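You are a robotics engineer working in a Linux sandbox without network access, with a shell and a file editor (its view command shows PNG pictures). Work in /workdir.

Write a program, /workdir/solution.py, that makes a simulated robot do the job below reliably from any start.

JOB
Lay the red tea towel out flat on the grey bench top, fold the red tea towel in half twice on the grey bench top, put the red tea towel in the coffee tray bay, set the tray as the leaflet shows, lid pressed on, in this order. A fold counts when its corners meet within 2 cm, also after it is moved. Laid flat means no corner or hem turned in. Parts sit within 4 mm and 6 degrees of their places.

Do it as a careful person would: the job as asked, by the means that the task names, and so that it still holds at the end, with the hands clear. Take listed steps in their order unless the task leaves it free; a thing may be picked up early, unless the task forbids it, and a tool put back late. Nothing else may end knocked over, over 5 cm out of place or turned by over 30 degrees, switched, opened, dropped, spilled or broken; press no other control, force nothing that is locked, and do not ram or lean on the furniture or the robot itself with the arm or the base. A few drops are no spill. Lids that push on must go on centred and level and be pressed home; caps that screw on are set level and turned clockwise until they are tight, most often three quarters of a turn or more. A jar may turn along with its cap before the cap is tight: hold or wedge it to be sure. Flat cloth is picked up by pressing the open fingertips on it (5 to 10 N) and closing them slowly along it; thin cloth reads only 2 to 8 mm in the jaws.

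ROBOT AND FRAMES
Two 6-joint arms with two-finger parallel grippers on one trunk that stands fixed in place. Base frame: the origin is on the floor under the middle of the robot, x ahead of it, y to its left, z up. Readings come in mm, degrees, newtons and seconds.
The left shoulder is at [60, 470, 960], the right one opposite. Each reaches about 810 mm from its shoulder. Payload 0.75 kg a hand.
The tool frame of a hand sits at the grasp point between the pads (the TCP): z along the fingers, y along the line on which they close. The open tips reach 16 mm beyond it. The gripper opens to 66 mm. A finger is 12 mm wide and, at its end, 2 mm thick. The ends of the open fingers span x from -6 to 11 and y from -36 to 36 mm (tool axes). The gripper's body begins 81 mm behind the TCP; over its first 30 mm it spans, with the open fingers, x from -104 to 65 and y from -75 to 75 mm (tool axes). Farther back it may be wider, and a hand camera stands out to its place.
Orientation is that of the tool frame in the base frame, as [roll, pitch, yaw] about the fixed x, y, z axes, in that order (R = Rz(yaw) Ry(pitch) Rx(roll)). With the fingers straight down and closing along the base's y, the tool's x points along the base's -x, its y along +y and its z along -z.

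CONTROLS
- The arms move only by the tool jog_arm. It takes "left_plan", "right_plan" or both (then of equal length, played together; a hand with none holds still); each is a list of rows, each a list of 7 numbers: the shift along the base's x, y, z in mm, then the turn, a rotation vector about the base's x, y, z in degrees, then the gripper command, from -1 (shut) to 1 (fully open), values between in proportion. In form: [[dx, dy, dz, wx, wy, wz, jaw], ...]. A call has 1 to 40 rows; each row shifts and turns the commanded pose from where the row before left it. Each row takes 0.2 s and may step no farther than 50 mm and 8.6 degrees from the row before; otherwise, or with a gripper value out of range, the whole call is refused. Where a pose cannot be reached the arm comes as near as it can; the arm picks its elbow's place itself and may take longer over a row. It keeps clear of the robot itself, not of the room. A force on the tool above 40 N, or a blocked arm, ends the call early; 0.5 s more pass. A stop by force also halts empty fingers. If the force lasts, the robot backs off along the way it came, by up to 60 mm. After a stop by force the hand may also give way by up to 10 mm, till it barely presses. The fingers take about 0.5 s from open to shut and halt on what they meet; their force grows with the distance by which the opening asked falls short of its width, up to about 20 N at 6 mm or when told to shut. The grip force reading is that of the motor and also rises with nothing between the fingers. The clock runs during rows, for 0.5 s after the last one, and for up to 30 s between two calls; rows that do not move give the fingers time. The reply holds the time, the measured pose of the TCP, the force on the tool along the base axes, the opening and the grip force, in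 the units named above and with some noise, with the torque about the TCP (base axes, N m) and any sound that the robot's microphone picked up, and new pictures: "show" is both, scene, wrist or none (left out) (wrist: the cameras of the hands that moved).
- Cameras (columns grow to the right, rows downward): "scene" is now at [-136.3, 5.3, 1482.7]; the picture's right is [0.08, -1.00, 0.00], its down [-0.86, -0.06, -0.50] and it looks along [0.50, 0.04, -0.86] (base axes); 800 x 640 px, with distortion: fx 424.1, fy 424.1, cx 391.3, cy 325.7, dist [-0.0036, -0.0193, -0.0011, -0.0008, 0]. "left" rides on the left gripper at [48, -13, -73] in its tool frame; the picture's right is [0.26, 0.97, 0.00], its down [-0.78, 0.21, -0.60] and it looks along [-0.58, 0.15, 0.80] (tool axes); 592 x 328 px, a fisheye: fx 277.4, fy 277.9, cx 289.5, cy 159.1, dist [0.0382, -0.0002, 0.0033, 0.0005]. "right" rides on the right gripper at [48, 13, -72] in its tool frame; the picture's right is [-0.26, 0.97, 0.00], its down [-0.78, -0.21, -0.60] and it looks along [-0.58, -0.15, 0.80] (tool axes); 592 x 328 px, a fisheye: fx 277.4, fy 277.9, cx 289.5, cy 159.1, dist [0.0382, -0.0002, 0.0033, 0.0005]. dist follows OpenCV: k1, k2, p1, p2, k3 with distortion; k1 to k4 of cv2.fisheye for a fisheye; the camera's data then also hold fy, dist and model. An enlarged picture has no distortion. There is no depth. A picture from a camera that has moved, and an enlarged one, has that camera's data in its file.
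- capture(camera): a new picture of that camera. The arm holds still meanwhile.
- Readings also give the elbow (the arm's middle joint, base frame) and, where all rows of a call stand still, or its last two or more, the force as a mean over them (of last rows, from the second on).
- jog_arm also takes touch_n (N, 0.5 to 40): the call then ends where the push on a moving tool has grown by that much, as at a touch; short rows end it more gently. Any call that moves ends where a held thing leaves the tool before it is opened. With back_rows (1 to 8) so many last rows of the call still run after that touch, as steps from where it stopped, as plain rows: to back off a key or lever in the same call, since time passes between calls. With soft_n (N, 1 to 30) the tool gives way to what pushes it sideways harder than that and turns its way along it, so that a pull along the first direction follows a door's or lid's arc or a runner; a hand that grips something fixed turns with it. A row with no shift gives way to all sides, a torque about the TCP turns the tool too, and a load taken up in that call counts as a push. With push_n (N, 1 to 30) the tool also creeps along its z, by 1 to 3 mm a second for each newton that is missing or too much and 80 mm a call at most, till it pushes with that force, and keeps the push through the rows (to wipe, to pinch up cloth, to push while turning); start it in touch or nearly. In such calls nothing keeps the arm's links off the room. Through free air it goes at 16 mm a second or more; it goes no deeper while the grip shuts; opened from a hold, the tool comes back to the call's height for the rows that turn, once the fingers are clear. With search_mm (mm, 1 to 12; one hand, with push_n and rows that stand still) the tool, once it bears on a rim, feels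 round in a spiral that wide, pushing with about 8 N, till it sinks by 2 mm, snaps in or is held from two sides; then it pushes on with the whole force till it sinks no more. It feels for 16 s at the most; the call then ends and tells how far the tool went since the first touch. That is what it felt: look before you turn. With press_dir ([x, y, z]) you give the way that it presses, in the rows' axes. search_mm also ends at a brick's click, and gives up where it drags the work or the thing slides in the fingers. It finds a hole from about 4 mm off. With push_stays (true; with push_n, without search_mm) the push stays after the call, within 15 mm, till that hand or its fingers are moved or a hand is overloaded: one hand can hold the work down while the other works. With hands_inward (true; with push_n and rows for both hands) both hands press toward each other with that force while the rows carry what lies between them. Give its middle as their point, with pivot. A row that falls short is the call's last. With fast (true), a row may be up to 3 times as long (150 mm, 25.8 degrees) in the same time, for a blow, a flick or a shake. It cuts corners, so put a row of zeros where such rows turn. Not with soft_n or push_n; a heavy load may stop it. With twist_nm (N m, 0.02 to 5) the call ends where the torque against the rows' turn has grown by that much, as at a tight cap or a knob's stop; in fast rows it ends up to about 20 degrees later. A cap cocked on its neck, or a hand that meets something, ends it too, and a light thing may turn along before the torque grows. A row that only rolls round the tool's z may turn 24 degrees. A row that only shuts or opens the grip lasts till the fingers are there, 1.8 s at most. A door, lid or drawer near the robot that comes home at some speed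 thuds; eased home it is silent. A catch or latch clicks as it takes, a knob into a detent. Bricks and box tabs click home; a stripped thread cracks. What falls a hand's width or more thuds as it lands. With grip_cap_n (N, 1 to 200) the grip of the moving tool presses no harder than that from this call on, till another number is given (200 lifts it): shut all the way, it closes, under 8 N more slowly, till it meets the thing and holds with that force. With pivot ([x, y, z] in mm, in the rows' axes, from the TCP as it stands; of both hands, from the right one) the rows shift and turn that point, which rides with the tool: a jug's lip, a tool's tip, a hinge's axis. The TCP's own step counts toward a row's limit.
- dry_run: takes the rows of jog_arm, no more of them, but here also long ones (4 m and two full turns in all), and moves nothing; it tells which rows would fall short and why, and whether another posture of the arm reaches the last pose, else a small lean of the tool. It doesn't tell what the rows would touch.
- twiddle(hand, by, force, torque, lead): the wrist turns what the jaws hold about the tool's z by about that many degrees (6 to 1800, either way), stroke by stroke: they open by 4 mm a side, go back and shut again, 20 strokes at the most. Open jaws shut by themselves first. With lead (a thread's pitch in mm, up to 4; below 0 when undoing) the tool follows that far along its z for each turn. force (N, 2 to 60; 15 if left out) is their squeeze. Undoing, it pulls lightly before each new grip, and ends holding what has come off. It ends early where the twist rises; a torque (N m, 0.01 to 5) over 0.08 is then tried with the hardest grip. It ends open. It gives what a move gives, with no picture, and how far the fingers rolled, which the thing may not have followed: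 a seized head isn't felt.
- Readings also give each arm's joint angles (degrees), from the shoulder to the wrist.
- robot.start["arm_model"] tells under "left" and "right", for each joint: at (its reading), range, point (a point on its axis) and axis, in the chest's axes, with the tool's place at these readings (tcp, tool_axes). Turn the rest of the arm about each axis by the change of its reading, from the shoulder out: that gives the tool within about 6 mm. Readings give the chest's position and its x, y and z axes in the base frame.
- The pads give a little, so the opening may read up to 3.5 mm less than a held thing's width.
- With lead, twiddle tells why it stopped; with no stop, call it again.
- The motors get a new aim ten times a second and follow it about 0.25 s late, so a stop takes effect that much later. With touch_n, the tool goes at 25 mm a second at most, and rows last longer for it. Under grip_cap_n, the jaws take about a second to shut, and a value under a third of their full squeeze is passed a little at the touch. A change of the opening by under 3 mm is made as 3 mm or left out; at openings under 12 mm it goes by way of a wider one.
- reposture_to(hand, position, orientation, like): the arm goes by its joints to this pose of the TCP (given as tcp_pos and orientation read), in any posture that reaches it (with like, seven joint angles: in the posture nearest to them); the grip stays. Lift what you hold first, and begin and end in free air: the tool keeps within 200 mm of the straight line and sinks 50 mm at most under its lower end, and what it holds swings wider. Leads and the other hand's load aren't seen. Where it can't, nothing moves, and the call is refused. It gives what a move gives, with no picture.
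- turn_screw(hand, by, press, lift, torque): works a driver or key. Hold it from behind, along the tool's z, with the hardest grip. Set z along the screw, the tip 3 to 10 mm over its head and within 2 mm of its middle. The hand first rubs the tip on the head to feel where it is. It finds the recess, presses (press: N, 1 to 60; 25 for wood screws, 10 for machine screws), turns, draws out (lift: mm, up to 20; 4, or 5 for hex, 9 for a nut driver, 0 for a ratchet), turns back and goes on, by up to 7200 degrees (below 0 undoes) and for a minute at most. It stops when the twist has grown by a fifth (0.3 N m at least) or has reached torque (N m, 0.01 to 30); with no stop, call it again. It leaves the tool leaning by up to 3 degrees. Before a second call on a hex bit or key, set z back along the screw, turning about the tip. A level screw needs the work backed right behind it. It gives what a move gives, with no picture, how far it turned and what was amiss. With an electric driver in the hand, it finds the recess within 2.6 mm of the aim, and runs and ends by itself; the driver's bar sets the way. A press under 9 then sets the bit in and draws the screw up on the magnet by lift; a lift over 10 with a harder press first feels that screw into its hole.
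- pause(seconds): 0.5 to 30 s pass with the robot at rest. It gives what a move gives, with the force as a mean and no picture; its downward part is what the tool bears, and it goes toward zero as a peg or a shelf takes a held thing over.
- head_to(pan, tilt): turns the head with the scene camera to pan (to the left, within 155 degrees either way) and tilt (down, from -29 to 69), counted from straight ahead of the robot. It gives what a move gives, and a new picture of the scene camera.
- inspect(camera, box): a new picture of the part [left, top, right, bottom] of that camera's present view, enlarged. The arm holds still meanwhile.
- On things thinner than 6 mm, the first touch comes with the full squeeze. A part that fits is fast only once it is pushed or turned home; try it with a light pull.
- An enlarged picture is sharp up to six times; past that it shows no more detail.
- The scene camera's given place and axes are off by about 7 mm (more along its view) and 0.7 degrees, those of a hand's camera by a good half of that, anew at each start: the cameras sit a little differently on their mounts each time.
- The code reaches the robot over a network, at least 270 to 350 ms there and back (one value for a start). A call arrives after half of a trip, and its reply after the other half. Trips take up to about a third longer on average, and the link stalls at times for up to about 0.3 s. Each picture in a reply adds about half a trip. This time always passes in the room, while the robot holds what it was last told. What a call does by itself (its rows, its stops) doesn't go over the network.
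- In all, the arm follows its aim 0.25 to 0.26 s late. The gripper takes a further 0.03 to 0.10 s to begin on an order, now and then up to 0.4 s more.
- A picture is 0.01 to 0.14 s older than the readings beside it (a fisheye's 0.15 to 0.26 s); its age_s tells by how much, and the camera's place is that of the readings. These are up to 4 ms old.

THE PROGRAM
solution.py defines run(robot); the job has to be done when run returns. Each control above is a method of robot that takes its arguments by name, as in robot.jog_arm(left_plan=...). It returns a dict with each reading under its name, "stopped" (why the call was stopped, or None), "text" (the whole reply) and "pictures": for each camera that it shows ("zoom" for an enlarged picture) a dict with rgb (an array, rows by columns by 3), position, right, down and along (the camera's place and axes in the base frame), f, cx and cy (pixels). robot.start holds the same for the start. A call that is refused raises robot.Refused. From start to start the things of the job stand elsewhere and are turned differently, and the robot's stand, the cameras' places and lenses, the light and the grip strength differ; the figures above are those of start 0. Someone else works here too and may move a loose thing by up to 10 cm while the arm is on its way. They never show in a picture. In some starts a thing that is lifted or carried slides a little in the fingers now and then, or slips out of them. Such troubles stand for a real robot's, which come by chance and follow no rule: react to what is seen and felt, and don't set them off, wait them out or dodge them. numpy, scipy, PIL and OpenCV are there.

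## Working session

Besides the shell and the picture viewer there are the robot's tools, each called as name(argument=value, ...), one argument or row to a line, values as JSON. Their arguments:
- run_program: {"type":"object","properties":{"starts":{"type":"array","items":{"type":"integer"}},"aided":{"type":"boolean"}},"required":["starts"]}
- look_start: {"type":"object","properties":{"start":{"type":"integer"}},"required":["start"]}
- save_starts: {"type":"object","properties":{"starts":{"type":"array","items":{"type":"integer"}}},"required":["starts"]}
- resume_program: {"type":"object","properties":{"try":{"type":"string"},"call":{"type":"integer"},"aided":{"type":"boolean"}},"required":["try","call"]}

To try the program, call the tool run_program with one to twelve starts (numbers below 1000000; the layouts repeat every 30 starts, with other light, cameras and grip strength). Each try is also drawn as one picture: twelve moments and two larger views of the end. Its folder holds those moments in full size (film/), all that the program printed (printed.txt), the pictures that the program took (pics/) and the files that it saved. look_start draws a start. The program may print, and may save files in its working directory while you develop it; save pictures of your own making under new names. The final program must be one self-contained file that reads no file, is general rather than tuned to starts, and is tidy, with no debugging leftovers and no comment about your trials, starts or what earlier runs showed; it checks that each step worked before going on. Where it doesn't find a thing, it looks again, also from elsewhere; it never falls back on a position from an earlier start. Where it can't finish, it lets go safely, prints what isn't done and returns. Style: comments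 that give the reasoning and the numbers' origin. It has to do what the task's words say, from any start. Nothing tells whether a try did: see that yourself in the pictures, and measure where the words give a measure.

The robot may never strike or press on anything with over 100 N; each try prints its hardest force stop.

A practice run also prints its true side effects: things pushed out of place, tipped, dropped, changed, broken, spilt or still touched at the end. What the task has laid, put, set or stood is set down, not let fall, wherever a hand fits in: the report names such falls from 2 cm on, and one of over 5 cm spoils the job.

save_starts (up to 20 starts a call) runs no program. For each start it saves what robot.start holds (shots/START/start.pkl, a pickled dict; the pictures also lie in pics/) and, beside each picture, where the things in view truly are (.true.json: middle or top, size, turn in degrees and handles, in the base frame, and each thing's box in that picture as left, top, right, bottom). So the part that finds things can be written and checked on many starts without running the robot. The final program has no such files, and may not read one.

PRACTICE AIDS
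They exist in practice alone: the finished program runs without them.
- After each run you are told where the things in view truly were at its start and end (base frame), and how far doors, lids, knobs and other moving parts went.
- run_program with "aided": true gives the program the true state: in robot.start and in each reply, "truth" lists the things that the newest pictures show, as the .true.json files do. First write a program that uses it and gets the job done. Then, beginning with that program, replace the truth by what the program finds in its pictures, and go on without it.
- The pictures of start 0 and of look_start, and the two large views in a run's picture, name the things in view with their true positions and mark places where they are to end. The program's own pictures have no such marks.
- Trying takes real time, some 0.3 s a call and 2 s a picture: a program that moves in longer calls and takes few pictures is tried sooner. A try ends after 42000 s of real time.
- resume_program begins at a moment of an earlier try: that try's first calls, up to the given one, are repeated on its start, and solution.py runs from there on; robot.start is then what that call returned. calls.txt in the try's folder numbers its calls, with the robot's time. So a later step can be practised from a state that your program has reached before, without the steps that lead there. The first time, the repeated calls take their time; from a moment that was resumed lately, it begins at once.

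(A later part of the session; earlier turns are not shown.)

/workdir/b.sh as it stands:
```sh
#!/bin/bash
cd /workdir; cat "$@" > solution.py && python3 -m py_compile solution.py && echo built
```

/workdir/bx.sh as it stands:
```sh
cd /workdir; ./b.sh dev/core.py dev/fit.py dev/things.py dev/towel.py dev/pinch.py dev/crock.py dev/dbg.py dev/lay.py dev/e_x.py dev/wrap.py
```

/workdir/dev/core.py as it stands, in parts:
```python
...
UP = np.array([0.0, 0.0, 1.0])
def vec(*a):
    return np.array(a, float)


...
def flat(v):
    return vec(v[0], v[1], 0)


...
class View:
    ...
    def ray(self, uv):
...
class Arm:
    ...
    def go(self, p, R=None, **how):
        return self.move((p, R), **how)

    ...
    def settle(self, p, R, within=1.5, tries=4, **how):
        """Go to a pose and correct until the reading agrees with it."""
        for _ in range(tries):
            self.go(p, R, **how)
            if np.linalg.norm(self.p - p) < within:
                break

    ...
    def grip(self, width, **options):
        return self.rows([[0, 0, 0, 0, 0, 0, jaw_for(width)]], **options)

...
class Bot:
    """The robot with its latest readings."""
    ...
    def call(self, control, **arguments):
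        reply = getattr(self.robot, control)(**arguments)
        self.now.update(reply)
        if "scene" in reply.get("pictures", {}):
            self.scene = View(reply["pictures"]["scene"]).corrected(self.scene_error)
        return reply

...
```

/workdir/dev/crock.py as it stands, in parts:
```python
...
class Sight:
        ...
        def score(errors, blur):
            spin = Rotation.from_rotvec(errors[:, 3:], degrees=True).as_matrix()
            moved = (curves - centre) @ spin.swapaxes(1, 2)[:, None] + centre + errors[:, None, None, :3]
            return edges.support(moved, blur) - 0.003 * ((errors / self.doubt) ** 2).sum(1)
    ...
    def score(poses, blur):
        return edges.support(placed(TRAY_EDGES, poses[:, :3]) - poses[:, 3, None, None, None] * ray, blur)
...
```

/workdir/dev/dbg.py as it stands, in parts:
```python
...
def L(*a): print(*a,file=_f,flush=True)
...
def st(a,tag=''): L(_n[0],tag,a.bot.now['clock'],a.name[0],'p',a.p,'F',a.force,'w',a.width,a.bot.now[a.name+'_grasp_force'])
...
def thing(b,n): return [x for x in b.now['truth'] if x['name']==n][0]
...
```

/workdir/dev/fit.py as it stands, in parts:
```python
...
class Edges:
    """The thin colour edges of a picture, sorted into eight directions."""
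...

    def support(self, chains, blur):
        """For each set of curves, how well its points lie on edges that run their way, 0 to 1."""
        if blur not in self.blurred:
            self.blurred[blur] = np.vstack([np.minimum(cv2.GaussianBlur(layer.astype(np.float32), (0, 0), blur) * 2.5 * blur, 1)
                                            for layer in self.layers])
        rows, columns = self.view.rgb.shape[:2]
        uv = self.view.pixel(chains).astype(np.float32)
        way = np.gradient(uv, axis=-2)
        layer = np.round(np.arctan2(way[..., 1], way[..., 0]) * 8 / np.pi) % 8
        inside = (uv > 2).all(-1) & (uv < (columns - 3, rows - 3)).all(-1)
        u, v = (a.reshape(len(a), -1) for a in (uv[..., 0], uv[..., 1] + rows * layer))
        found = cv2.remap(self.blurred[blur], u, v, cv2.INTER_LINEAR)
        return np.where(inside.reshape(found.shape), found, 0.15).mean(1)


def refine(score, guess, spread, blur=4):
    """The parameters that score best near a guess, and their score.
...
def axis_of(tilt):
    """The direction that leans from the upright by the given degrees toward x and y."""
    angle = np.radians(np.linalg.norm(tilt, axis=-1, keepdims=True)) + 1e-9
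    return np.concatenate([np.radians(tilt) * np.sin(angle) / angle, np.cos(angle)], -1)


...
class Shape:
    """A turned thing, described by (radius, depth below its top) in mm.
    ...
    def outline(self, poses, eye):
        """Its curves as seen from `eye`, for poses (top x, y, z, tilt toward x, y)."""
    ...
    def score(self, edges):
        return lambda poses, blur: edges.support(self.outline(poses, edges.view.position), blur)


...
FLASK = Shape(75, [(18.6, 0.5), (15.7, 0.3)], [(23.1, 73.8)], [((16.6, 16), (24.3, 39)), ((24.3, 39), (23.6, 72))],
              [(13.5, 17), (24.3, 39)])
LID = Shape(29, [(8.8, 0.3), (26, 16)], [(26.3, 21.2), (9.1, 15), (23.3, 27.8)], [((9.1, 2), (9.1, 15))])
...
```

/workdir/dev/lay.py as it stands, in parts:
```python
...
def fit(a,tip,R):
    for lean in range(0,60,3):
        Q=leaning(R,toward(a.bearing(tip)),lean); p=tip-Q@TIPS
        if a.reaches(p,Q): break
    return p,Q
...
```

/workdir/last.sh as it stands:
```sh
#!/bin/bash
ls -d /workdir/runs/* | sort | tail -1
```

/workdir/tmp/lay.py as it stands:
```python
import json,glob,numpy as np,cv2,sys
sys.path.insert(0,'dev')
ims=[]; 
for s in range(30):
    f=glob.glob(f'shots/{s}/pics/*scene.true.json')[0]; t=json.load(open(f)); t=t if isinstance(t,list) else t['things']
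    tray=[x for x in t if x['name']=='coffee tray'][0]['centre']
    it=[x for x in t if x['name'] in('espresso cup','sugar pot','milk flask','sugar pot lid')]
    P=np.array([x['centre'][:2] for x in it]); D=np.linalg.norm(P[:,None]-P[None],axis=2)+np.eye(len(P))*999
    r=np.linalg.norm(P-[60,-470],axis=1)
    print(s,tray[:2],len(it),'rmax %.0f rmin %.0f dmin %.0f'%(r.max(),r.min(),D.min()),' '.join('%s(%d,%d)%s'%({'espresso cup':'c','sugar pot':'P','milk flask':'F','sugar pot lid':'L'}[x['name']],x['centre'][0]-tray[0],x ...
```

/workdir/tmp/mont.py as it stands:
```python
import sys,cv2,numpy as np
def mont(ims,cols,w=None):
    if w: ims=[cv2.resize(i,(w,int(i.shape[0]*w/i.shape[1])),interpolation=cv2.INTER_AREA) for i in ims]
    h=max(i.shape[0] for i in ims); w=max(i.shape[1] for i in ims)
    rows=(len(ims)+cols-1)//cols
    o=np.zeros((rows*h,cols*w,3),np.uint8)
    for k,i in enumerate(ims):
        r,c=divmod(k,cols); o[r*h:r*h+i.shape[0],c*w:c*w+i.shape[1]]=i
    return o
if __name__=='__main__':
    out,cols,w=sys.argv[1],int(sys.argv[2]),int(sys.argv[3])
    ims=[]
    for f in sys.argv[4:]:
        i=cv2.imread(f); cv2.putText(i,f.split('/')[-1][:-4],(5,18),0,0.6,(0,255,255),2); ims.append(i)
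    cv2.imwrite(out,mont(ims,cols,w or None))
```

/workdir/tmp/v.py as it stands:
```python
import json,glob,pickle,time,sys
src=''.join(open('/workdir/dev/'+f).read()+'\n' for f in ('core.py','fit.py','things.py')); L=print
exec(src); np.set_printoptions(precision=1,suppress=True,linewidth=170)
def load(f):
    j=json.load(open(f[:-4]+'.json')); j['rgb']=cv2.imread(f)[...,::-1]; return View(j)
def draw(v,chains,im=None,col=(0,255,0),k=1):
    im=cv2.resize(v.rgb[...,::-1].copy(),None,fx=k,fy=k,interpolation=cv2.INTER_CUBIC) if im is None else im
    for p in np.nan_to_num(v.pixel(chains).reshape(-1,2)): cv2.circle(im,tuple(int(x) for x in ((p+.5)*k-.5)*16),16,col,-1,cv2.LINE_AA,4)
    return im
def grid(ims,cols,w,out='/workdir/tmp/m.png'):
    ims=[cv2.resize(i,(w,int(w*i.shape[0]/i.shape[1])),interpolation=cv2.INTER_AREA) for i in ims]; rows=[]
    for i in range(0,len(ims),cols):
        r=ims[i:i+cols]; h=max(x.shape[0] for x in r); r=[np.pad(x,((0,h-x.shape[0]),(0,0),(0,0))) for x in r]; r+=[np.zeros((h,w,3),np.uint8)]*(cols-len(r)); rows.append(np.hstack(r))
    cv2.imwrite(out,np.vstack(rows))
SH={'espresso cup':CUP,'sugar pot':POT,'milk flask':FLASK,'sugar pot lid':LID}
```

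```bash
cd /workdir && sed -n '/^172 white/,/^220 white/p' runs/076_start3/log.txt | cut -c1-120 | sed 's/  */ /g'; grep -B6 VAIN runs/076_start[08]/log.txt | cut -c20-130; a=$(ls runs/076_start0/dbg*_1[2-8]*.jpg | sed -n '2p;5p'); b=$(ls runs/076_start3/dbg*_1[89]*.jpg | tail -2); python3 tmp/mont.py tmp/m.png 2 700 $a $b
```

```text
172 white cup ===== [ 429.3 -158.7 0.1] wh0.74 bl0.68 wh0.65 mi0.56 bl0.53 li0.44
 seen 0.69 [-2.8 1.7 3.8 0.4 -0.7]
 plan [17.6 20. 34.7 45.6]
 first 0.77 [16.7 7.1 6.6 -1.1 -0.6] [0. 0. 0. 0. 0. 0.]
 second 0.68 [-0.3 -1.1 -1. 0.1 0.3]
 at grip [ 0.1 -1.6 0.2]
183 gripped 308.4 r p [ 333.5 -400.9 802.7] F [-1.1 0.4 4. ] w 51.1 29.3
 sight 0.17 [ 2.2 -2.9 7.3] [-1.8 1.8 1. ]
 sight 0.16 [-0.7 -2.7 7.3] [-1.9 1.7 0.8]
 hand 0.58 scene 0.09 [ 0. 0.2 -0.2 -0. 0.1] [-2. -5. -0.1 -3.2 2.9]
 true [-15. -1. 12.5] tilt 2 2 ERR [14. -0.9 14.3]
 STOP 213 stopped in row 2 (right hand): the force on the tool passed its limit at 40 N (the readings are from
213 down -16.2 26:2.5 26:4.0 25:4.9 25:5.2 22:5.6 17:4.1 17:2.7 17:2.8 17:2.2 16:1.7 16:0.1 15:0.5 8:1.7 7:1.5 6:1.5 -
 true [-12. 1. 10.5] tilt 1 2 ERR [ 12.7 -2.1 -26.7]
 seen 0.60 [10.4 0.5 7.3 24.5 0.1]
220 white cup ===== [ 430.5 -159.9 0.4] bl0.68 wh0.66 wh0.65 mi0.54 bl0.53 li0.41
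.txt-scene [440.6  53.7   0.3  -2.6] 0.70
.txt-   plan cost [1.8 1.4 0.7 0.8 0.3 0.6]
.txt-8 sugar pot ===== [440.6  53.7   0.3] wh0.70 bl0.62 wh0.60 bl0.56 su0.55 li0.51 mi0.47
.txt-   seen 0.61 [-3.1  0.   2.8  2.9 -2.5]
.txt-   plan [17.1 30.  52.9 65.6]
.txt-   first 0.11 [38.4 30.4 12.4 -5.1 -2.8] [-1.2  3.8 -4.7 -0.1 -0.1  0.2]
.txt:   VAIN

.txt-      true [0.4 1.  3.5]  tilt 7 2 ERR [-0.1  3.5 -0.3]
.txt-   seen 0.68 [-1.  -0.2  2.  -0.6  0.1]
.txt-248 blue cup ===== [465.  -54.1  -0.3] wh0.74 wh0.73 bl0.69 bl0.58 mi0.52 li0.39 su0.31
.txt-   seen 0.68 [-0.4 -0.1  0.5 -1.6 -0.7]
.txt-   plan [17.4 20.  54.5 60.8]
.txt-   first 0.14 [-40.3   6.7   0.3  -1.4  -5.3] [-2.9  2.1  8.3 -0.  -0.2  0.5]
.txt:   VAIN
```

View /workdir/tmp/m.png

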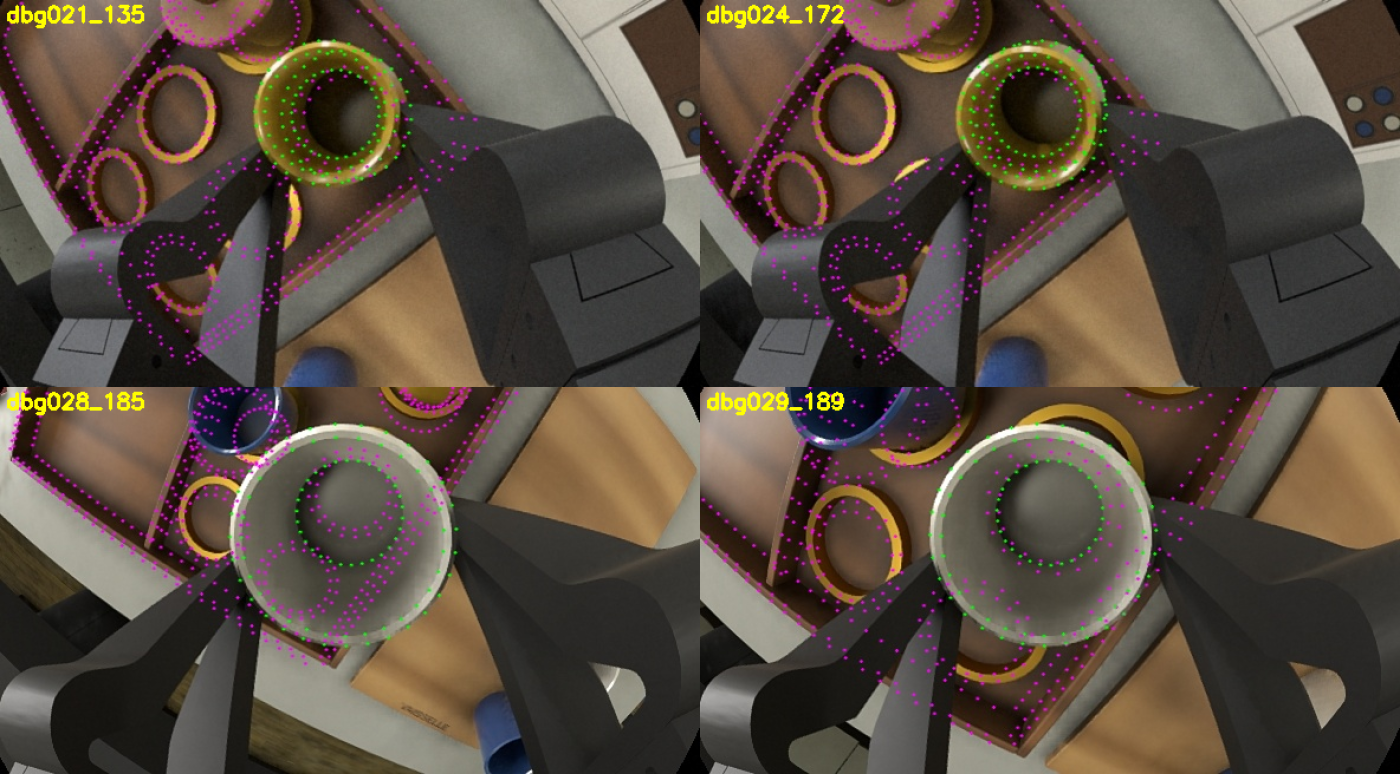

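```bash
cd /workdir && cat > tmp/t9.py <<'EOF'
exec(open('/workdir/tmp/v.py').read())
import os
ims=[]
for r,n in (('076_start0',(108,112,125)),('076_start11',(100,104,113))):
    F=sorted(glob.glob(f'/workdir/runs/{r}/pics/*right.png')); got=0
    for f in F:
        v=load(f); hsv=cv2.cvtColor(v.rgb,cv2.COLOR_RGB2HSV)[60:200,220:380]; m=((hsv[...,0]>19)&(hsv[...,0]<30)&(hsv[...,1]>150))
        if m.sum()>5000 and got<3:
            got+=1; print(f); ims.append((255*(v.rgb[20:200,200:380,::-1]/255.)**.7).astype(np.uint8))
ims=[cv2.resize(i,None,fx=2.5,fy=2.5,interpolation=cv2.INTER_CUBIC) for i in ims]
for f in (sorted(glob.glob('/workdir/runs/076_start0/dbg*'))[1],[x for x in sorted(glob.glob('/workdir/runs/076_start8/dbg*')) if '_252' in x][0]): ims.append(cv2.imread(f))
grid(ims,4,420)
EOF
python3 tmp/t9.py
```

```text
/workdir/runs/076_start0/pics/139_right.png
/workdir/runs/076_start0/pics/144_right.png
/workdir/runs/076_start0/pics/149_right.png
/workdir/runs/076_start11/pics/132_right.png
/workdir/runs/076_start11/pics/136_right.png
/workdir/runs/076_start11/pics/141_right.png
```

View /workdir/tmp/m.png

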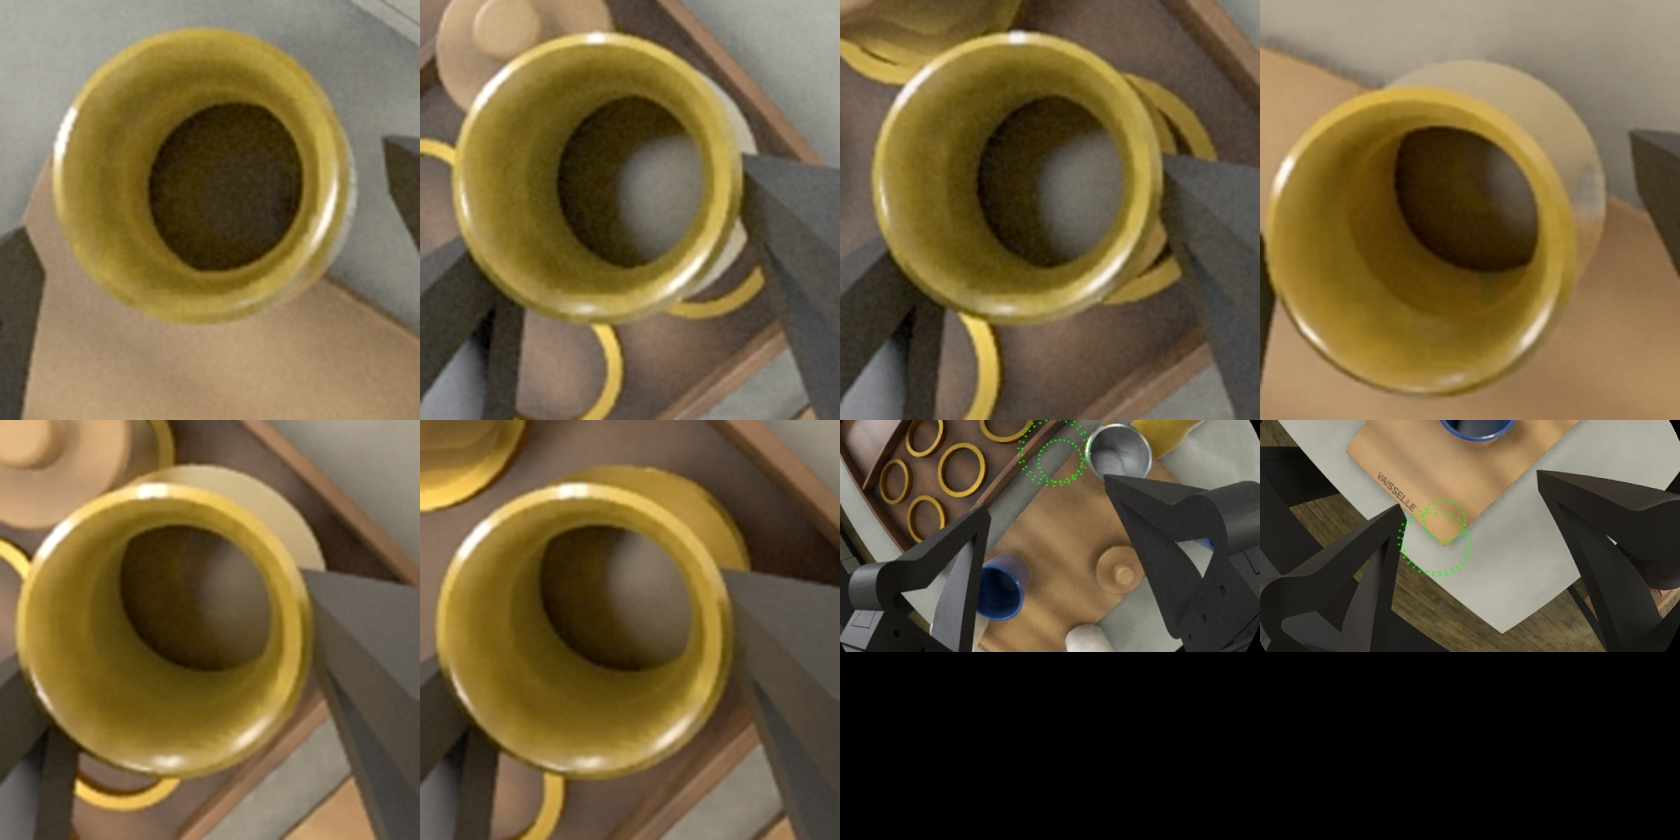

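```bash
cd /workdir && cat > tmp/t9.py <<'EOF'
exec(open('/workdir/tmp/v.py').read())
Es=[];G=[]
for f in ['076_start11/pics/132','076_start11/pics/136','076_start11/pics/141','076_start0/pics/144','076_start0/pics/139']:
    v=load(f'/workdir/runs/{f}_right.png'); E=Edges(v); Es.append(E)
    S=Shape(75,FLASK.circles,[],[],[]); 
    c=v.position+v.ray(vec(275,118))*85
    g=max((refine(S.score(E),[*c,0,0],[5,5,5,1,1]) for _ in range(4)),key=lambda r:r[1]); G.append(g[0]); print(g)
for dep in (25,30,35,40,45,55,70):
    out=[]
    for k in (.108,.116,.124,.132):
        r=k*(80+dep); S=Shape(75,FLASK.circles,[],[],[(r,dep),(24.3,39)])
        F=[max((refine(S.score(E),g,[1,1,1,4,4]) for _ in range(2)),key=lambda r:r[1]) for E,g in zip(Es,G)]
        out.append((np.mean([f[1] for f in F]),r,[f[0][3:] for f in F]))
    m,r,t=max(out,key=lambda o:o[0]); print(dep,'%.3f r %.1f'%(m,r),['%.2f'%o[0] for o in out],*t)
EOF
python3 tmp/t9.py
```

```text
(array([ 593.1, -284.4,  823.4,   -0.6,   -0.8]), 0.48501870036125183)
(array([ 525.6, -119.9,  913.1,    0.3,   -0.3]), 0.5569238662719727)
(array([ 520.7, -124.8,  843.2,    0.5,    0.3]), 0.564581036567688)
(array([522.4, -66. , 909.3,   0.6,  -1. ]), 0.5189245939254761)
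(array([ 629.4, -209.1,  817.9,    0.8,   -0.4]), 0.3846742510795593)
25 0.397 r 13.9 ['0.37', '0.35', '0.38', '0.40'] [-0.6  0.8] [-3.9 -2.9] [3.6 2.1] [-7.6  1. ] [13.9 -2.2]
30 0.393 r 13.6 ['0.37', '0.38', '0.39', '0.39'] [-0.4  1.3] [-3.9 -2.9] [-4.5 -0.2] [-3.9 -2.5] [13.9 -1.6]
35 0.397 r 14.3 ['0.38', '0.38', '0.40', '0.39'] [-0.6  1.2] [-4.  -2.8] [-6.4  0.7] [-3.4 -3. ] [14. -2.]
40 0.399 r 14.9 ['0.38', '0.38', '0.40', '0.39'] [-0.6  1.3] [-4.4 -2.6] [-5.3 -0.3] [-2.9 -3.5] [15.3 -1.9]
45 0.403 r 16.5 ['0.39', '0.39', '0.40', '0.40'] [ 6.9 -0.9] [-4.3 -2.8] [1.6 0. ] [-3.2 -3.2] [15.2 -0.4]
55 0.412 r 17.8 ['0.38', '0.40', '0.40', '0.41'] [ 7.2 -3.4] [ 3.8 -0.4] [3.  0.4] [-2.  -4.4] [15.3 -1.7]
70 0.417 r 19.8 ['0.39', '0.39', '0.41', '0.42'] [ 8.3 -3.7] [ 4.8 -0.5] [4.1 0.8] [-1.4 -5.3] [15.5 -2.9]
```

```bash
cd /workdir && sed -i 's/for dep in (25,30,35,40,45,55,70)/for dep in (64,71)/; s/for k in (.108,.116,.124,.132)/for k in (.128,.132,.136,.14,.144)/; s/\[1,1,1,4,4\]) for _ in range(2)/[1,1,1,4,4]) for _ in range(4)/' tmp/t9.py && python3 tmp/t9.py | tail -2; sed -n 92,96p runs/076_start11/calls.txt; grep -n "touch\|press" runs/076_start11/log.txt; sed -n 72,92p runs/076_start11/calls.txt | tr '\n' ';'
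```

```text
64 0.437 r 20.7 ['0.40', '0.42', '0.42', '0.43', '0.44'] [ 9.1 -3.8] [ 5.9 -2. ] [5.3 0.8] [ 1.8 -8.1] [15.2 -0.8]
71 0.431 r 21.7 ['0.41', '0.42', '0.42', '0.42', '0.43'] [ 9.7 -3.1] [ 6.5 -2. ] [5.8 0.9] [-2.7 -3.7] [15.2 -1.3]
92 157.2 s jog_arm
93 162.4 s jog_arm
94 162.8 s inspect
95 164.4 s inspect
96 165.4 s inspect
31:   touch 3.3 16:0.5 12:0.3 9:0.6 8:2.9 6:0.3 3:0.8 3:1.3 3:1.4 3:1.2 [2.9 1.7 9.7]
32:   press [-1.1 -3.1  3.3] [ 4.5  6.2 35.3]
72 126.4 s jog_arm;73 127.7 s jog_arm;74 128.0 s capture;75 130.8 s jog_arm;76 132.6 s jog_arm;77 134.1 s jog_arm;78 135.4 s jog_arm;79 136.7 s jog_arm;80 137.9 s jog_arm;81 139.2 s jog_arm;82 140.5 s jog_arm;83 141.8 s jog_arm;84 143.1 s jog_arm;85 144.4 s jog_arm;86 145.6 s jog_arm;87 146.9 s jog_arm;88 149.0 s jog_arm;89 151.1 s jog_arm;90 153.1 s jog_arm;91 153.5 s capture;92 157.2 s jog_arm;
```

```bash
cd /workdir && python3 - <<'EOF'
s=open('dev/fit.py').read()
s=s.replace("    def support(self, chains, blur):","    def support(self, chains, blur, hidden=False):")
s=s.replace("inside = (uv > 2).all(-1) & (uv < (columns - 3, rows - 3)).all(-1)","inside = (uv > 2).all(-1) & (uv < (columns - 3, rows - 3)).all(-1) & np.logical_not(hidden)")
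s=s.replace('''        return lambda poses, blur: edges.support(self.outline(poses, edges.view.position), blur)
''','''        eye, (outer, _), (inner, _) = edges.view.position, *self.circles

        def merit(poses, blur):
            """Deeper curves get no credit where they pass behind the rim, whose strong edges would draw them."""
            curves, top, axis = self.outline(poses, eye), poses[:, None, None, :3], axis_of(poses[:, None, None, 3:])
            depth, above = ((top - curves) * axis).sum(-1), ((eye - top) * axis).sum(-1)
            crossing = np.linalg.norm(eye + (curves - eye) * (above / (above + depth))[..., None] - top, axis=-1)
            return edges.support(curves, blur, (depth > 5) & (inner - 1.2 < crossing) & (crossing < outer + 1.2))
        return merit
''')
open('dev/fit.py','w').write(s)
s=open('tmp/t9.py').read()
s=s.replace("for dep in (64,71)","for dep in (40,55,64,71)").replace("(.128,.132,.136,.14,.144)","(.124,.13,.136,.142)")
s+='''
S=Shape(75,FLASK.circles,[],[],[(20.5,71),(24.3,39)]); ims=[]
for E,g in zip(Es,G):
    p=max((refine(S.score(E),g,[1,1,1,4,4]) for _ in range(4)),key=lambda r:r[1])[0]; ims.append(draw(E.view,S.outline(p[None],E.view.position),k=2.5)[50:500,500:950])
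grid(ims,5,320)
'''
open('tmp/t9.py','w').write(s)
EOF
python3 tmp/t9.py | tail -4
cat > dev/e_x.py <<'EOF'
def run(robot):
    b=Bot(robot); a=b.right; st(a); t0=a.tips
    def lid():
        b.call('capture',camera='scene'); l=thing(b,'sugar pot lid'); p=thing(b,'sugar pot'); L('   ',a.tips-t0,a.force,l['centre'],l['foot_top_z'],l['tilt'],p['centre'],p['tilt'])
    lid()
    for k in range(9):
        a.load(-5*UP-1.5*flat(a.tips-t0)); lid()
        if not a.strain.any(): break
    a.go(a.p+40*UP); lid()
EOF
./bx.sh
```

```text
40 0.385 r 16.3 ['0.38', '0.39', '0.39', '0.37'] [-3.2  0.2] [-4.  -2.1] [-6.8  0.7] [-4.1 -2.1] [15.5 -0.7]
55 0.412 r 18.4 ['0.38', '0.39', '0.41', '0.41'] [-2.2  1.6] [-3.7 -2.4] [-4.2  0.2] [-2.8 -3.4] [15.2 -1.2]
64 0.401 r 19.6 ['0.38', '0.39', '0.40', '0.40'] [-1.3  1.3] [-2.4 -2.8] [-2.8  0.3] [-2.  -3.9] [15.3 -2.1]
71 0.404 r 20.5 ['0.38', '0.39', '0.40', '0.39'] [-0.6  1.2] [-1.4 -2.8] [-1.8  0.4] [-1.8 -4.2] [15.4 -2.6]
built
```

View /workdir/tmp/m.png

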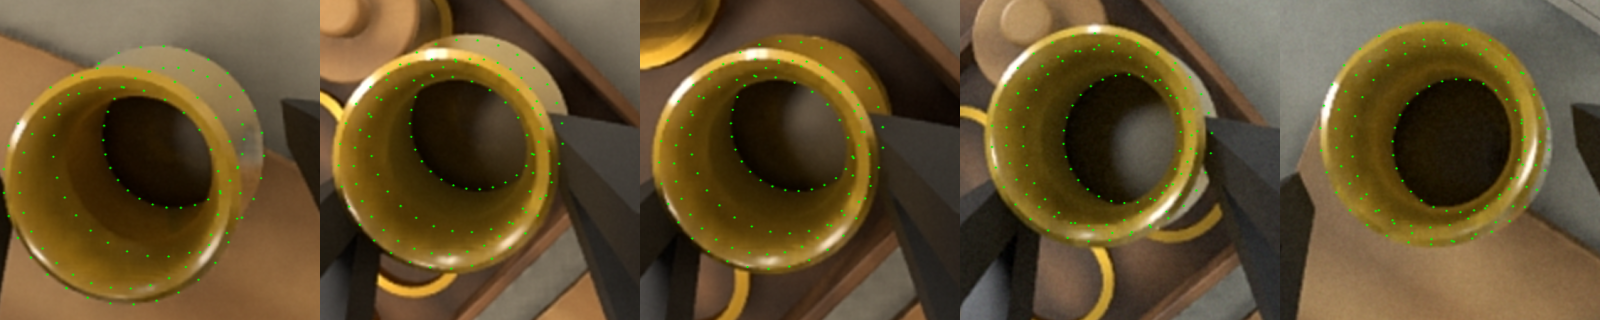

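resume_program(
  try="runs/076_start11",
  call=87,
  aided=true,
)

```text
start 11: the program ran to its end; ended at 170 s after 19 calls; force stops 1, the hardest at 43 N; side effects: none; picture: runs/077_start11/film.png
truly, at the start (base frame, mm): red tea towel middle [463.0, 347.0, 761.0], its own corners [[455.0, 422.0, 741.0], [562.0, 357.0, 761.0], [490.0, 294.0, 781.0], [375.0, 415.0, 741.0]], 26% lying open; grey bench top top [625.0, 110.0, 740.0], turned -90.0 degrees; coffee tray bay top [445.0, 83.0, 745.0], turned -90.0 degrees; espresso cup middle [315.0, -248.0, 777.0], turned -90.0 degrees; espresso cup middle [399.0, -248.0, 777.0], turned -90.0 degrees; espresso cup middle [315.0, -332.0, 777.0], turned -90.0 degrees; espresso cup middle [399.0, -332.0, 777.0], turned -90.0 degrees; sugar pot middle [483.0, -248.0, 779.0], turned -90.0 degrees; milk flask middle [592.0, -292.0, 786.0], turned -24.0 degrees; sugar pot lid middle [475.0, -372.0, 761.0], turned -86.0 degrees; coffee tray middle [445.0, 0.0, 755.0], turned -90.0 degrees; crockery board middle [435.0, -290.0, 744.0], turned -90.0 degrees
truly, at the end (base frame, mm): red tea towel middle [463.0, 347.0, 761.0], its own corners [[455.0, 422.0, 741.0], [562.0, 357.0, 761.0], [490.0, 294.0, 781.0], [375.0, 415.0, 741.0]], 26% lying open; grey bench top top [625.0, 110.0, 740.0], turned -90.0 degrees; coffee tray bay top [445.0, 83.0, 745.0], turned -90.0 degrees; espresso cup middle [315.0, -248.0, 777.0], turned -90.0 degrees; espresso cup middle [399.0, -248.0, 777.0], turned -90.0 degrees; espresso cup middle [315.0, -332.0, 777.0], turned -90.0 degrees; espresso cup middle [399.0, -332.0, 777.0], turned -90.0 degrees; sugar pot middle [522.0, -56.0, 777.0], turned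 -77.0 degrees; milk flask middle [592.0, -292.0, 786.0], turned -24.0 degrees; sugar pot lid middle [522.0, -57.0, 817.0], turned -56.0 degrees; coffee tray middle [445.0, 0.0, 755.0], turned -90.0 degrees; leaflet middle [755.0, -80.0, 873.0], turned -90.0 degrees; crockery board middle [435.0, -290.0, 744.0], turned -90.0 degrees
```

```bash
cd /workdir && cat $(./last.sh)/log.txt | cut -c1-150
```

```text
0  146.9 r p [519.7 -57.3 846.2] F [3.5 1.2 8.8] w 0.0 25.8
    [0. 0. 0.] [3.5 1.2 8.8] [523.0, -55.0, 817.0] [802.0, 832.0] 0 [523.0, -55.0, 777.0] 0
    [-0.8 -1.2  0.1] [-1.6 -0.6 11.7] [522.0, -56.0, 817.0] [802.0, 832.0] 1 [523.0, -56.0, 777.0] 1
    [-0.4 -0.4 -0.5] [ 4.   2.5 16. ] [523.0, -56.0, 817.0] [802.0, 831.0] 0 [523.0, -56.0, 777.0] 0
    [-0.5 -0.6 -0.6] [ 5.2  3.4 22.5] [522.0, -56.0, 817.0] [802.0, 831.0] 0 [523.0, -56.0, 777.0] 0
    [-0.4 -0.5 -0.7] [ 3.1  3.6 26.1] [522.0, -56.0, 817.0] [802.0, 831.0] 0 [523.0, -56.0, 777.0] 0
    [-0.7 -0.8 -0.8] [ 3.   3.7 31. ] [522.0, -56.0, 817.0] [802.0, 831.0] 0 [523.0, -56.0, 777.0] 0
    [-1.  -0.8 -0.7] [ 0.   0.  34.6] [522.0, -56.0, 817.0] [802.0, 831.0] 0 [522.0, -56.0, 777.0] 0
    [-1.  -1.1 -0.7] [-4.7 -2.6 37.8] [522.0, -57.0, 817.0] [802.0, 831.0] 0 [522.0, -56.0, 777.0] 0
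   STOP 16 stopped in row 3 (right hand): the force on the tool passed its limit at 43 N (the readings are from
    [-0.8 -0.6  0.3] [-1.1 -0.9  1.7] [522.0, -57.0, 817.0] [802.0, 831.0] 0 [522.0, -56.0, 777.0] 0
    [-0.4 -0.9 34.8] [ 4.7  3.5 -2.5] [522.0, -57.0, 817.0] [802.0, 831.0] 0 [522.0, -56.0, 777.0] 0
```

```bash
cd /workdir && sed -i 's/\[(13.5, 17), (24.3, 39)\]/[(20.5, 71), (24.3, 39)]/' dev/fit.py; ls runs/076_start11/film; python3 - <<'EOF'
import cv2,glob,numpy as np
im=cv2.imread('/workdir/runs/076_start11/film.png'); print(im.shape); h=im.shape[0]
a=im[int(h*0.6):]; a=cv2.resize(a,(1500,int(1500*a.shape[0]/a.shape[1])))
z=[]
for s in (11,8,0):
    f=sorted(glob.glob(f'/workdir/runs/076_start{s}/dbg*'))
    import re
    n=[int(l.split()[0]) for l in open(f'/workdir/runs/076_start{s}/log.txt') if 'milk flask ===' in l][0]
    g=[x for x in f if int(x[-7:-4])<n][-1]; i=cv2.imread(g); H,W=i.shape[:2]; z.append(cv2.resize(i[H//2-130:H//2+110,W//2-150:W//2+150],(500,400)))
cv2.imwrite('/workdir/tmp/m.png',np.vstack([a,np.hstack(z)]))
EOF
```

```text
00_0s.png
01_14s.png
02_50s.png
03_69s.png
04_97s.png
05_126s.png
06_162s.png
07_208s.png
08_256s.png
09_317s.png
10_441s.png
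11_492s.png
(1000, 1280, 3)
```

View /workdir/tmp/m.png

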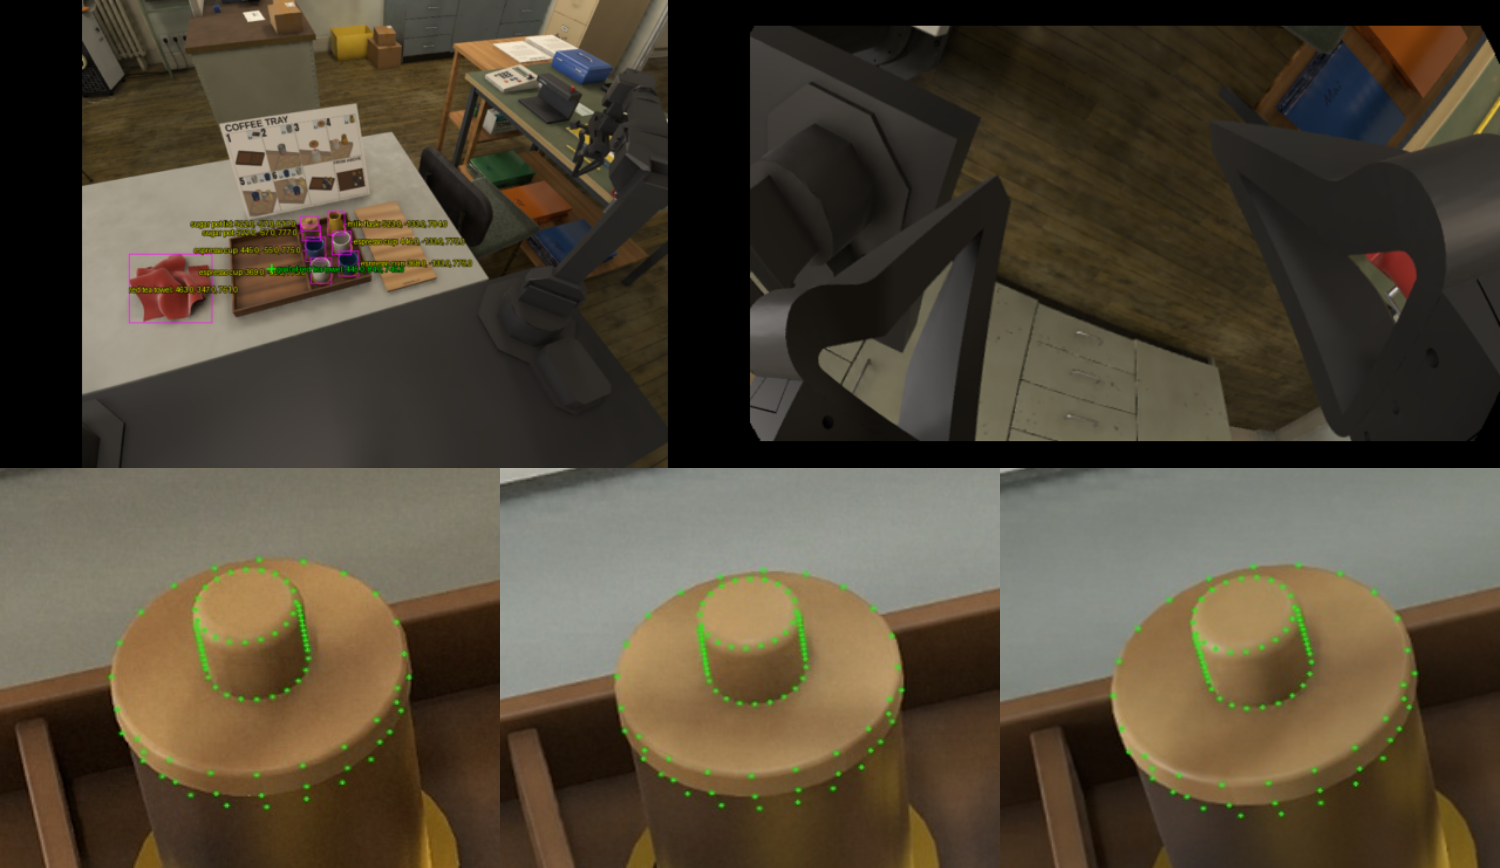

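```bash
cd /workdir && cat > dev/e_x.py <<'EOF'
def run(robot):
    b=Bot(robot); a=b.right; st(a)
    def lid(t=''):
        b.call('capture',camera='scene'); l=thing(b,'sugar pot lid'); p=thing(b,'sugar pot'); L('   ',t,a.tips,a.force,a.width,l['centre'],l['foot_top_z'],l['tilt'],p['centre'],p['foot_top_z'],p['tilt'])
    lid(); p=a.p.copy(); R=a.R
    if a.force[2]<25: p=p-5*UP
    else: a.load(-(-a.force[2]+5)*UP*-1*-1*-1) if 0 else a.load((a.force[2]-5)*UP)
    a.go(p+25*UP,R); a.grip(40); a.settle(p-11*UP-2*R[:,0],R,step=6); lid('down'); a.grip(22); a.grip(0); lid('grip')
    for k in range(3): a.go(a.p+6*UP,R,step=4); lid('up')
EOF
./bx.sh; grep -n "" runs/076_start8/calls.txt | sed -n 84,90p | tr '\n' ';'
```

```text
built
84:84 140.7 s jog_arm;85:85 142.7 s jog_arm;86:86 144.7 s jog_arm;87:87 145.1 s capture;88:88 148.7 s jog_arm;89:89 153.8 s jog_arm;90:90 154.1 s inspect;
```

resume_program(
  try="runs/076_start11",
  call=90,
  aided=true,
)

```text
start 11: the program ran to its end; ended at 176 s after 18 calls; force stops 1, the hardest at 46 N; side effects: none; picture: runs/078_start11/film.png
truly, at the start (base frame, mm): red tea towel middle [463.0, 347.0, 761.0], its own corners [[455.0, 422.0, 741.0], [562.0, 357.0, 761.0], [490.0, 294.0, 781.0], [375.0, 415.0, 741.0]], 26% lying open; grey bench top top [625.0, 110.0, 740.0], turned -90.0 degrees; coffee tray bay top [445.0, 83.0, 745.0], turned -90.0 degrees; espresso cup middle [315.0, -248.0, 777.0], turned -90.0 degrees; espresso cup middle [399.0, -248.0, 777.0], turned -90.0 degrees; espresso cup middle [315.0, -332.0, 777.0], turned -90.0 degrees; espresso cup middle [399.0, -332.0, 777.0], turned -90.0 degrees; sugar pot middle [483.0, -248.0, 779.0], turned -90.0 degrees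; milk flask middle [592.0, -292.0, 786.0], turned -24.0 degrees; sugar pot lid middle [475.0, -372.0, 761.0], turned -86.0 degrees; coffee tray middle [445.0, 0.0, 755.0], turned -90.0 degrees; crockery board middle [435.0, -290.0, 744.0], turned -90.0 degrees
truly, at the end (base frame, mm): red tea towel middle [463.0, 347.0, 761.0], its own corners [[455.0, 422.0, 741.0], [562.0, 357.0, 761.0], [490.0, 294.0, 781.0], [375.0, 415.0, 741.0]], 26% lying open; grey bench top top [625.0, 110.0, 740.0], turned -90.0 degrees; coffee tray bay top [445.0, 83.0, 745.0], turned -90.0 degrees; espresso cup middle [315.0, -248.0, 777.0], turned -90.0 degrees; espresso cup middle [399.0, -248.0, 777.0], turned -90.0 degrees; espresso cup middle [315.0, -332.0, 777.0], turned -90.0 degrees; espresso cup middle [399.0, -332.0, 777.0], turned -90.0 degrees; sugar pot middle [521.0, -56.0, 777.0], turned -79.0 degrees; milk flask middle [592.0, -292.0, 786.0], turned -24.0 degrees; sugar pot lid middle [521.0, -56.0, 817.0], turned -59.0 degrees; coffee tray middle [445.0, 0.0, 755.0], turned -90.0 degrees; leaflet middle [755.0, -80.0, 873.0], turned -90.0 degrees; crockery board middle [435.0, -290.0, 744.0], turned -90.0 degrees
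```

resume_program(
  try="runs/071_start15",
  call=73,
  aided=true,
)

```text
start 15: the program ran to its end; ended at 144 s after 15 calls; force stops 0; side effects: ct lid is still touched; picture: runs/079_start15/film.png
truly, at the start (base frame, mm): red tea towel middle [351.0, 300.0, 763.0], its own corners [[370.0, 366.0, 744.0], [452.0, 273.0, 756.0], [357.0, 255.0, 799.0], [272.0, 388.0, 741.0]], 28% lying open; grey bench top top [625.0, 10.0, 740.0], turned -90.0 degrees; coffee tray bay top [445.0, -17.0, 745.0], turned -90.0 degrees; espresso cup middle [321.0, -344.0, 777.0], turned -92.0 degrees; espresso cup middle [414.0, -377.0, 777.0], turned -96.0 degrees; espresso cup middle [595.0, -468.0, 777.0], turned 25.0 degrees; espresso cup middle [367.0, -477.0, 774.0], turned 23.0 degrees; sugar pot middle [516.0, -355.0, 779.0], turned 158.0 degrees; milk flask middle [603.0, -350.0, 786.0], turned 72.0 degrees; sugar pot lid middle [457.0, -475.0, 760.0], turned -9.0 degrees; coffee tray middle [445.0, -100.0, 755.0], turned -90.0 degrees; crockery board middle [440.0, -391.0, 744.0], turned -92.0 degrees; leaflet middle [762.0, -189.0, 873.0], turned -89.0 degrees
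truly, at the end (base frame, mm): red tea towel middle [351.0, 300.0, 763.0], its own corners [[370.0, 366.0, 744.0], [452.0, 273.0, 756.0], [357.0, 255.0, 799.0], [272.0, 388.0, 741.0]], 28% lying open; grey bench top top [625.0, 10.0, 740.0], turned -90.0 degrees; coffee tray bay top [445.0, -16.0, 745.0], turned -90.0 degrees; espresso cup middle [321.0, -344.0, 777.0], turned -92.0 degrees; espresso cup middle [414.0, -377.0, 777.0], turned -96.0 degrees; espresso cup middle [595.0, -468.0, 777.0], turned 25.0 degrees; espresso cup middle [367.0, -477.0, 774.0], turned 23.0 degrees; sugar pot middle [523.0, -156.0, 777.0], turned -178.0 degrees; milk flask middle [603.0, -350.0, 786.0], turned 72.0 degrees; sugar pot lid middle [521.0, -157.0, 831.0], turned 27.0 degrees; coffee tray middle [445.0, -100.0, 755.0], turned -90.0 degrees; leaflet middle [762.0, -189.0, 873.0], turned -89.0 degrees; crockery board middle [440.0, -391.0, 744.0], turned -92.0 degrees
```

resume_program(
  try="runs/075_start15",
  call=84,
  aided=true,
)

```text
start 15: the program ran to its end; ended at 165 s after 18 calls; force stops 1, the hardest at 41 N; side effects: none; picture: runs/080_start15/film.png
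truly, at the start (base frame, mm): red tea towel middle [351.0, 300.0, 763.0], its own corners [[370.0, 366.0, 744.0], [452.0, 273.0, 756.0], [357.0, 255.0, 799.0], [272.0, 388.0, 741.0]], 28% lying open; grey bench top top [625.0, 10.0, 740.0], turned -90.0 degrees; coffee tray bay top [445.0, -17.0, 745.0], turned -90.0 degrees; espresso cup middle [321.0, -344.0, 777.0], turned -92.0 degrees; espresso cup middle [414.0, -377.0, 777.0], turned -96.0 degrees; espresso cup middle [595.0, -468.0, 777.0], turned 25.0 degrees; espresso cup middle [367.0, -477.0, 774.0], turned 23.0 degrees; sugar pot middle [516.0, -355.0, 779.0], turned 158.0 degrees; milk flask middle [603.0, -350.0, 786.0], turned 72.0 degrees; sugar pot lid middle [457.0, -475.0, 760.0], turned -9.0 degrees; coffee tray middle [445.0, -100.0, 755.0], turned -90.0 degrees; crockery board middle [440.0, -391.0, 744.0], turned -92.0 degrees; leaflet middle [762.0, -189.0, 873.0], turned -89.0 degrees
truly, at the end (base frame, mm): red tea towel middle [351.0, 300.0, 763.0], its own corners [[370.0, 366.0, 744.0], [452.0, 273.0, 756.0], [357.0, 255.0, 799.0], [272.0, 388.0, 741.0]], 28% lying open; grey bench top top [625.0, 10.0, 740.0], turned -90.0 degrees; coffee tray bay top [445.0, -16.0, 745.0], turned -90.0 degrees; espresso cup middle [321.0, -344.0, 777.0], turned -92.0 degrees; espresso cup middle [414.0, -377.0, 777.0], turned -96.0 degrees; espresso cup middle [595.0, -468.0, 777.0], turned 25.0 degrees; espresso cup middle [367.0, -477.0, 774.0], turned 23.0 degrees; sugar pot middle [519.0, -157.0, 779.0], turned 176.0 degrees; milk flask middle [603.0, -350.0, 786.0], turned 72.0 degrees; sugar pot lid middle [515.0, -157.0, 818.0], turned 22.0 degrees; coffee tray middle [445.0, -100.0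, 755.0], turned -90.0 degrees; leaflet middle [762.0, -189.0, 873.0], turned -89.0 degrees; crockery board middle [440.0, -391.0, 744.0], turned -92.0 degrees
```

```bash
cd /workdir && for r in 078 079 080; do cat runs/${r}_*/log.txt | cut -c1-170; done
```

```text
0  153.1 r p [517.2 -60.8 846.5] F [ 3.1  7.2 34.1] w 0.0 25.2
     [521.6 -52.6 832.9] [ 3.1  7.2 34.1] 0.0 [521.0, -59.0, 817.0] [802.0, 833.0] 2 [522.0, -58.0, 778.0] [745.0, 810.0] 2
   STOP 6 stopped in row 5 (right hand): the force on the tool passed its limit at 46 N (the readings are from
    down [525.1 -52.3 835.3] [ 4.3  1.  14.4] 39.6 [510.0, -49.0, 820.0] [798.0, 841.0] 11 [517.0, -53.0, 781.0] [743.0, 818.0] 11
    grip [524.2 -52.6 833.5] [ 0.7 -2.3 12.5] 0.0 [520.0, -56.0, 817.0] [802.0, 833.0] 1 [521.0, -56.0, 777.0] [746.0, 809.0] 1
    up [521.7 -52.7 834. ] [-4.  -4.6  5.4] 0.0 [518.0, -56.0, 818.0] [802.0, 834.0] 3 [520.0, -56.0, 778.0] [745.0, 810.0] 3
    up [519.  -54.1 834.6] [7.3 4.5 3.5] 0.0 [515.0, -57.0, 818.0] [801.0, 836.0] 5 [519.0, -56.0, 779.0] [746.0, 812.0] 5
    up [509.4 -51.  830. ] [ 6.2  6.7 -2.3] 0.0 [521.0, -56.0, 817.0] [802.0, 831.0] 0 [521.0, -56.0, 777.0] [746.0, 808.0] 0
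0  127.3 r p [ 520.5 -160.4  850.4] F [-3.1 -2.   1.1] w 0.0 21.1
     [ 525.8 -152.5  836.9] [-3.1 -2.   1.1] 0.0 [523.0, -156.0, 817.0] [802.0, 831.0] 0 [523.0, -156.0, 777.0] [746.0, 808.0] 0
    down [ 524.8 -153.1  819.4] [-5.9 -2.4  1.7] 40.0 [523.0, -156.0, 817.0] [802.0, 831.0] 0 [523.0, -156.0, 777.0] [746.0, 808.0] 0
    grip [ 526.9 -151.7  820.8] [-3.1 -0.5  1.9] 18.0 [523.0, -155.0, 817.0] [803.0, 832.0] 0 [523.0, -155.0, 777.0] [746.0, 809.0] 1
    up [ 525.  -153.9  821.9] [ 0.  -0.4 -3.7] 18.0 [521.0, -157.0, 819.0] [804.0, 834.0] 1 [522.0, -156.0, 778.0] [746.0, 810.0] 2
    up [ 524.3 -153.8  827.4] [ 6.8  3.7 -2.5] 18.0 [521.0, -157.0, 824.0] [809.0, 839.0] 0 [523.0, -156.0, 777.0] [746.0, 808.0] 0
    up [ 524.1 -154.3  833.5] [-0.5  0.8 -4.3] 18.0 [521.0, -157.0, 831.0] [817.0, 846.0] 0 [523.0, -156.0, 777.0] [746.0, 808.0] 0
0  142.1 r p [ 520.9 -160.8  844.9] F [-0.1  3.  30.4] w 0.0 21.4
     [ 526.2 -153.3  831.2] [-0.1  3.  30.4] 0.0 [522.0, -157.0, 816.0] [801.0, 830.0] 1 [522.0, -157.0, 777.0] [746.0, 808.0] 0
   STOP 6 stopped in row 4 (right hand): the force on the tool passed its limit at 41 N (the readings are from
    down [ 527.3 -148.   833.8] [-2.5 -3.  15.5] 39.8 [511.0, -142.0, 819.0] [796.0, 841.0] 15 [517.0, -150.0, 782.0] [742.0, 821.0] 15
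    grip [ 531.  -153.7  832.1] [ 1.7 -4.  13.8] 0.0 [522.0, -155.0, 816.0] [801.0, 832.0] 2 [522.0, -156.0, 778.0] [745.0, 810.0] 2
    up [ 529.  -154.9  832.5] [-3.6 -4.1  8. ] 0.0 [520.0, -156.0, 816.0] [800.0, 832.0] 2 [522.0, -156.0, 778.0] [745.0, 810.0] 2
    up [ 526.1 -156.4  833.2] [6.8 2.5 3.2] 0.0 [518.0, -157.0, 817.0] [800.0, 834.0] 4 [520.0, -157.0, 778.0] [746.0, 811.0] 4
    up [ 523.  -156.1  834. ] [7.8 2.4 1.9] 0.0 [515.0, -157.0, 818.0] [800.0, 836.0] 6 [519.0, -157.0, 779.0] [745.0, 813.0] 6
```

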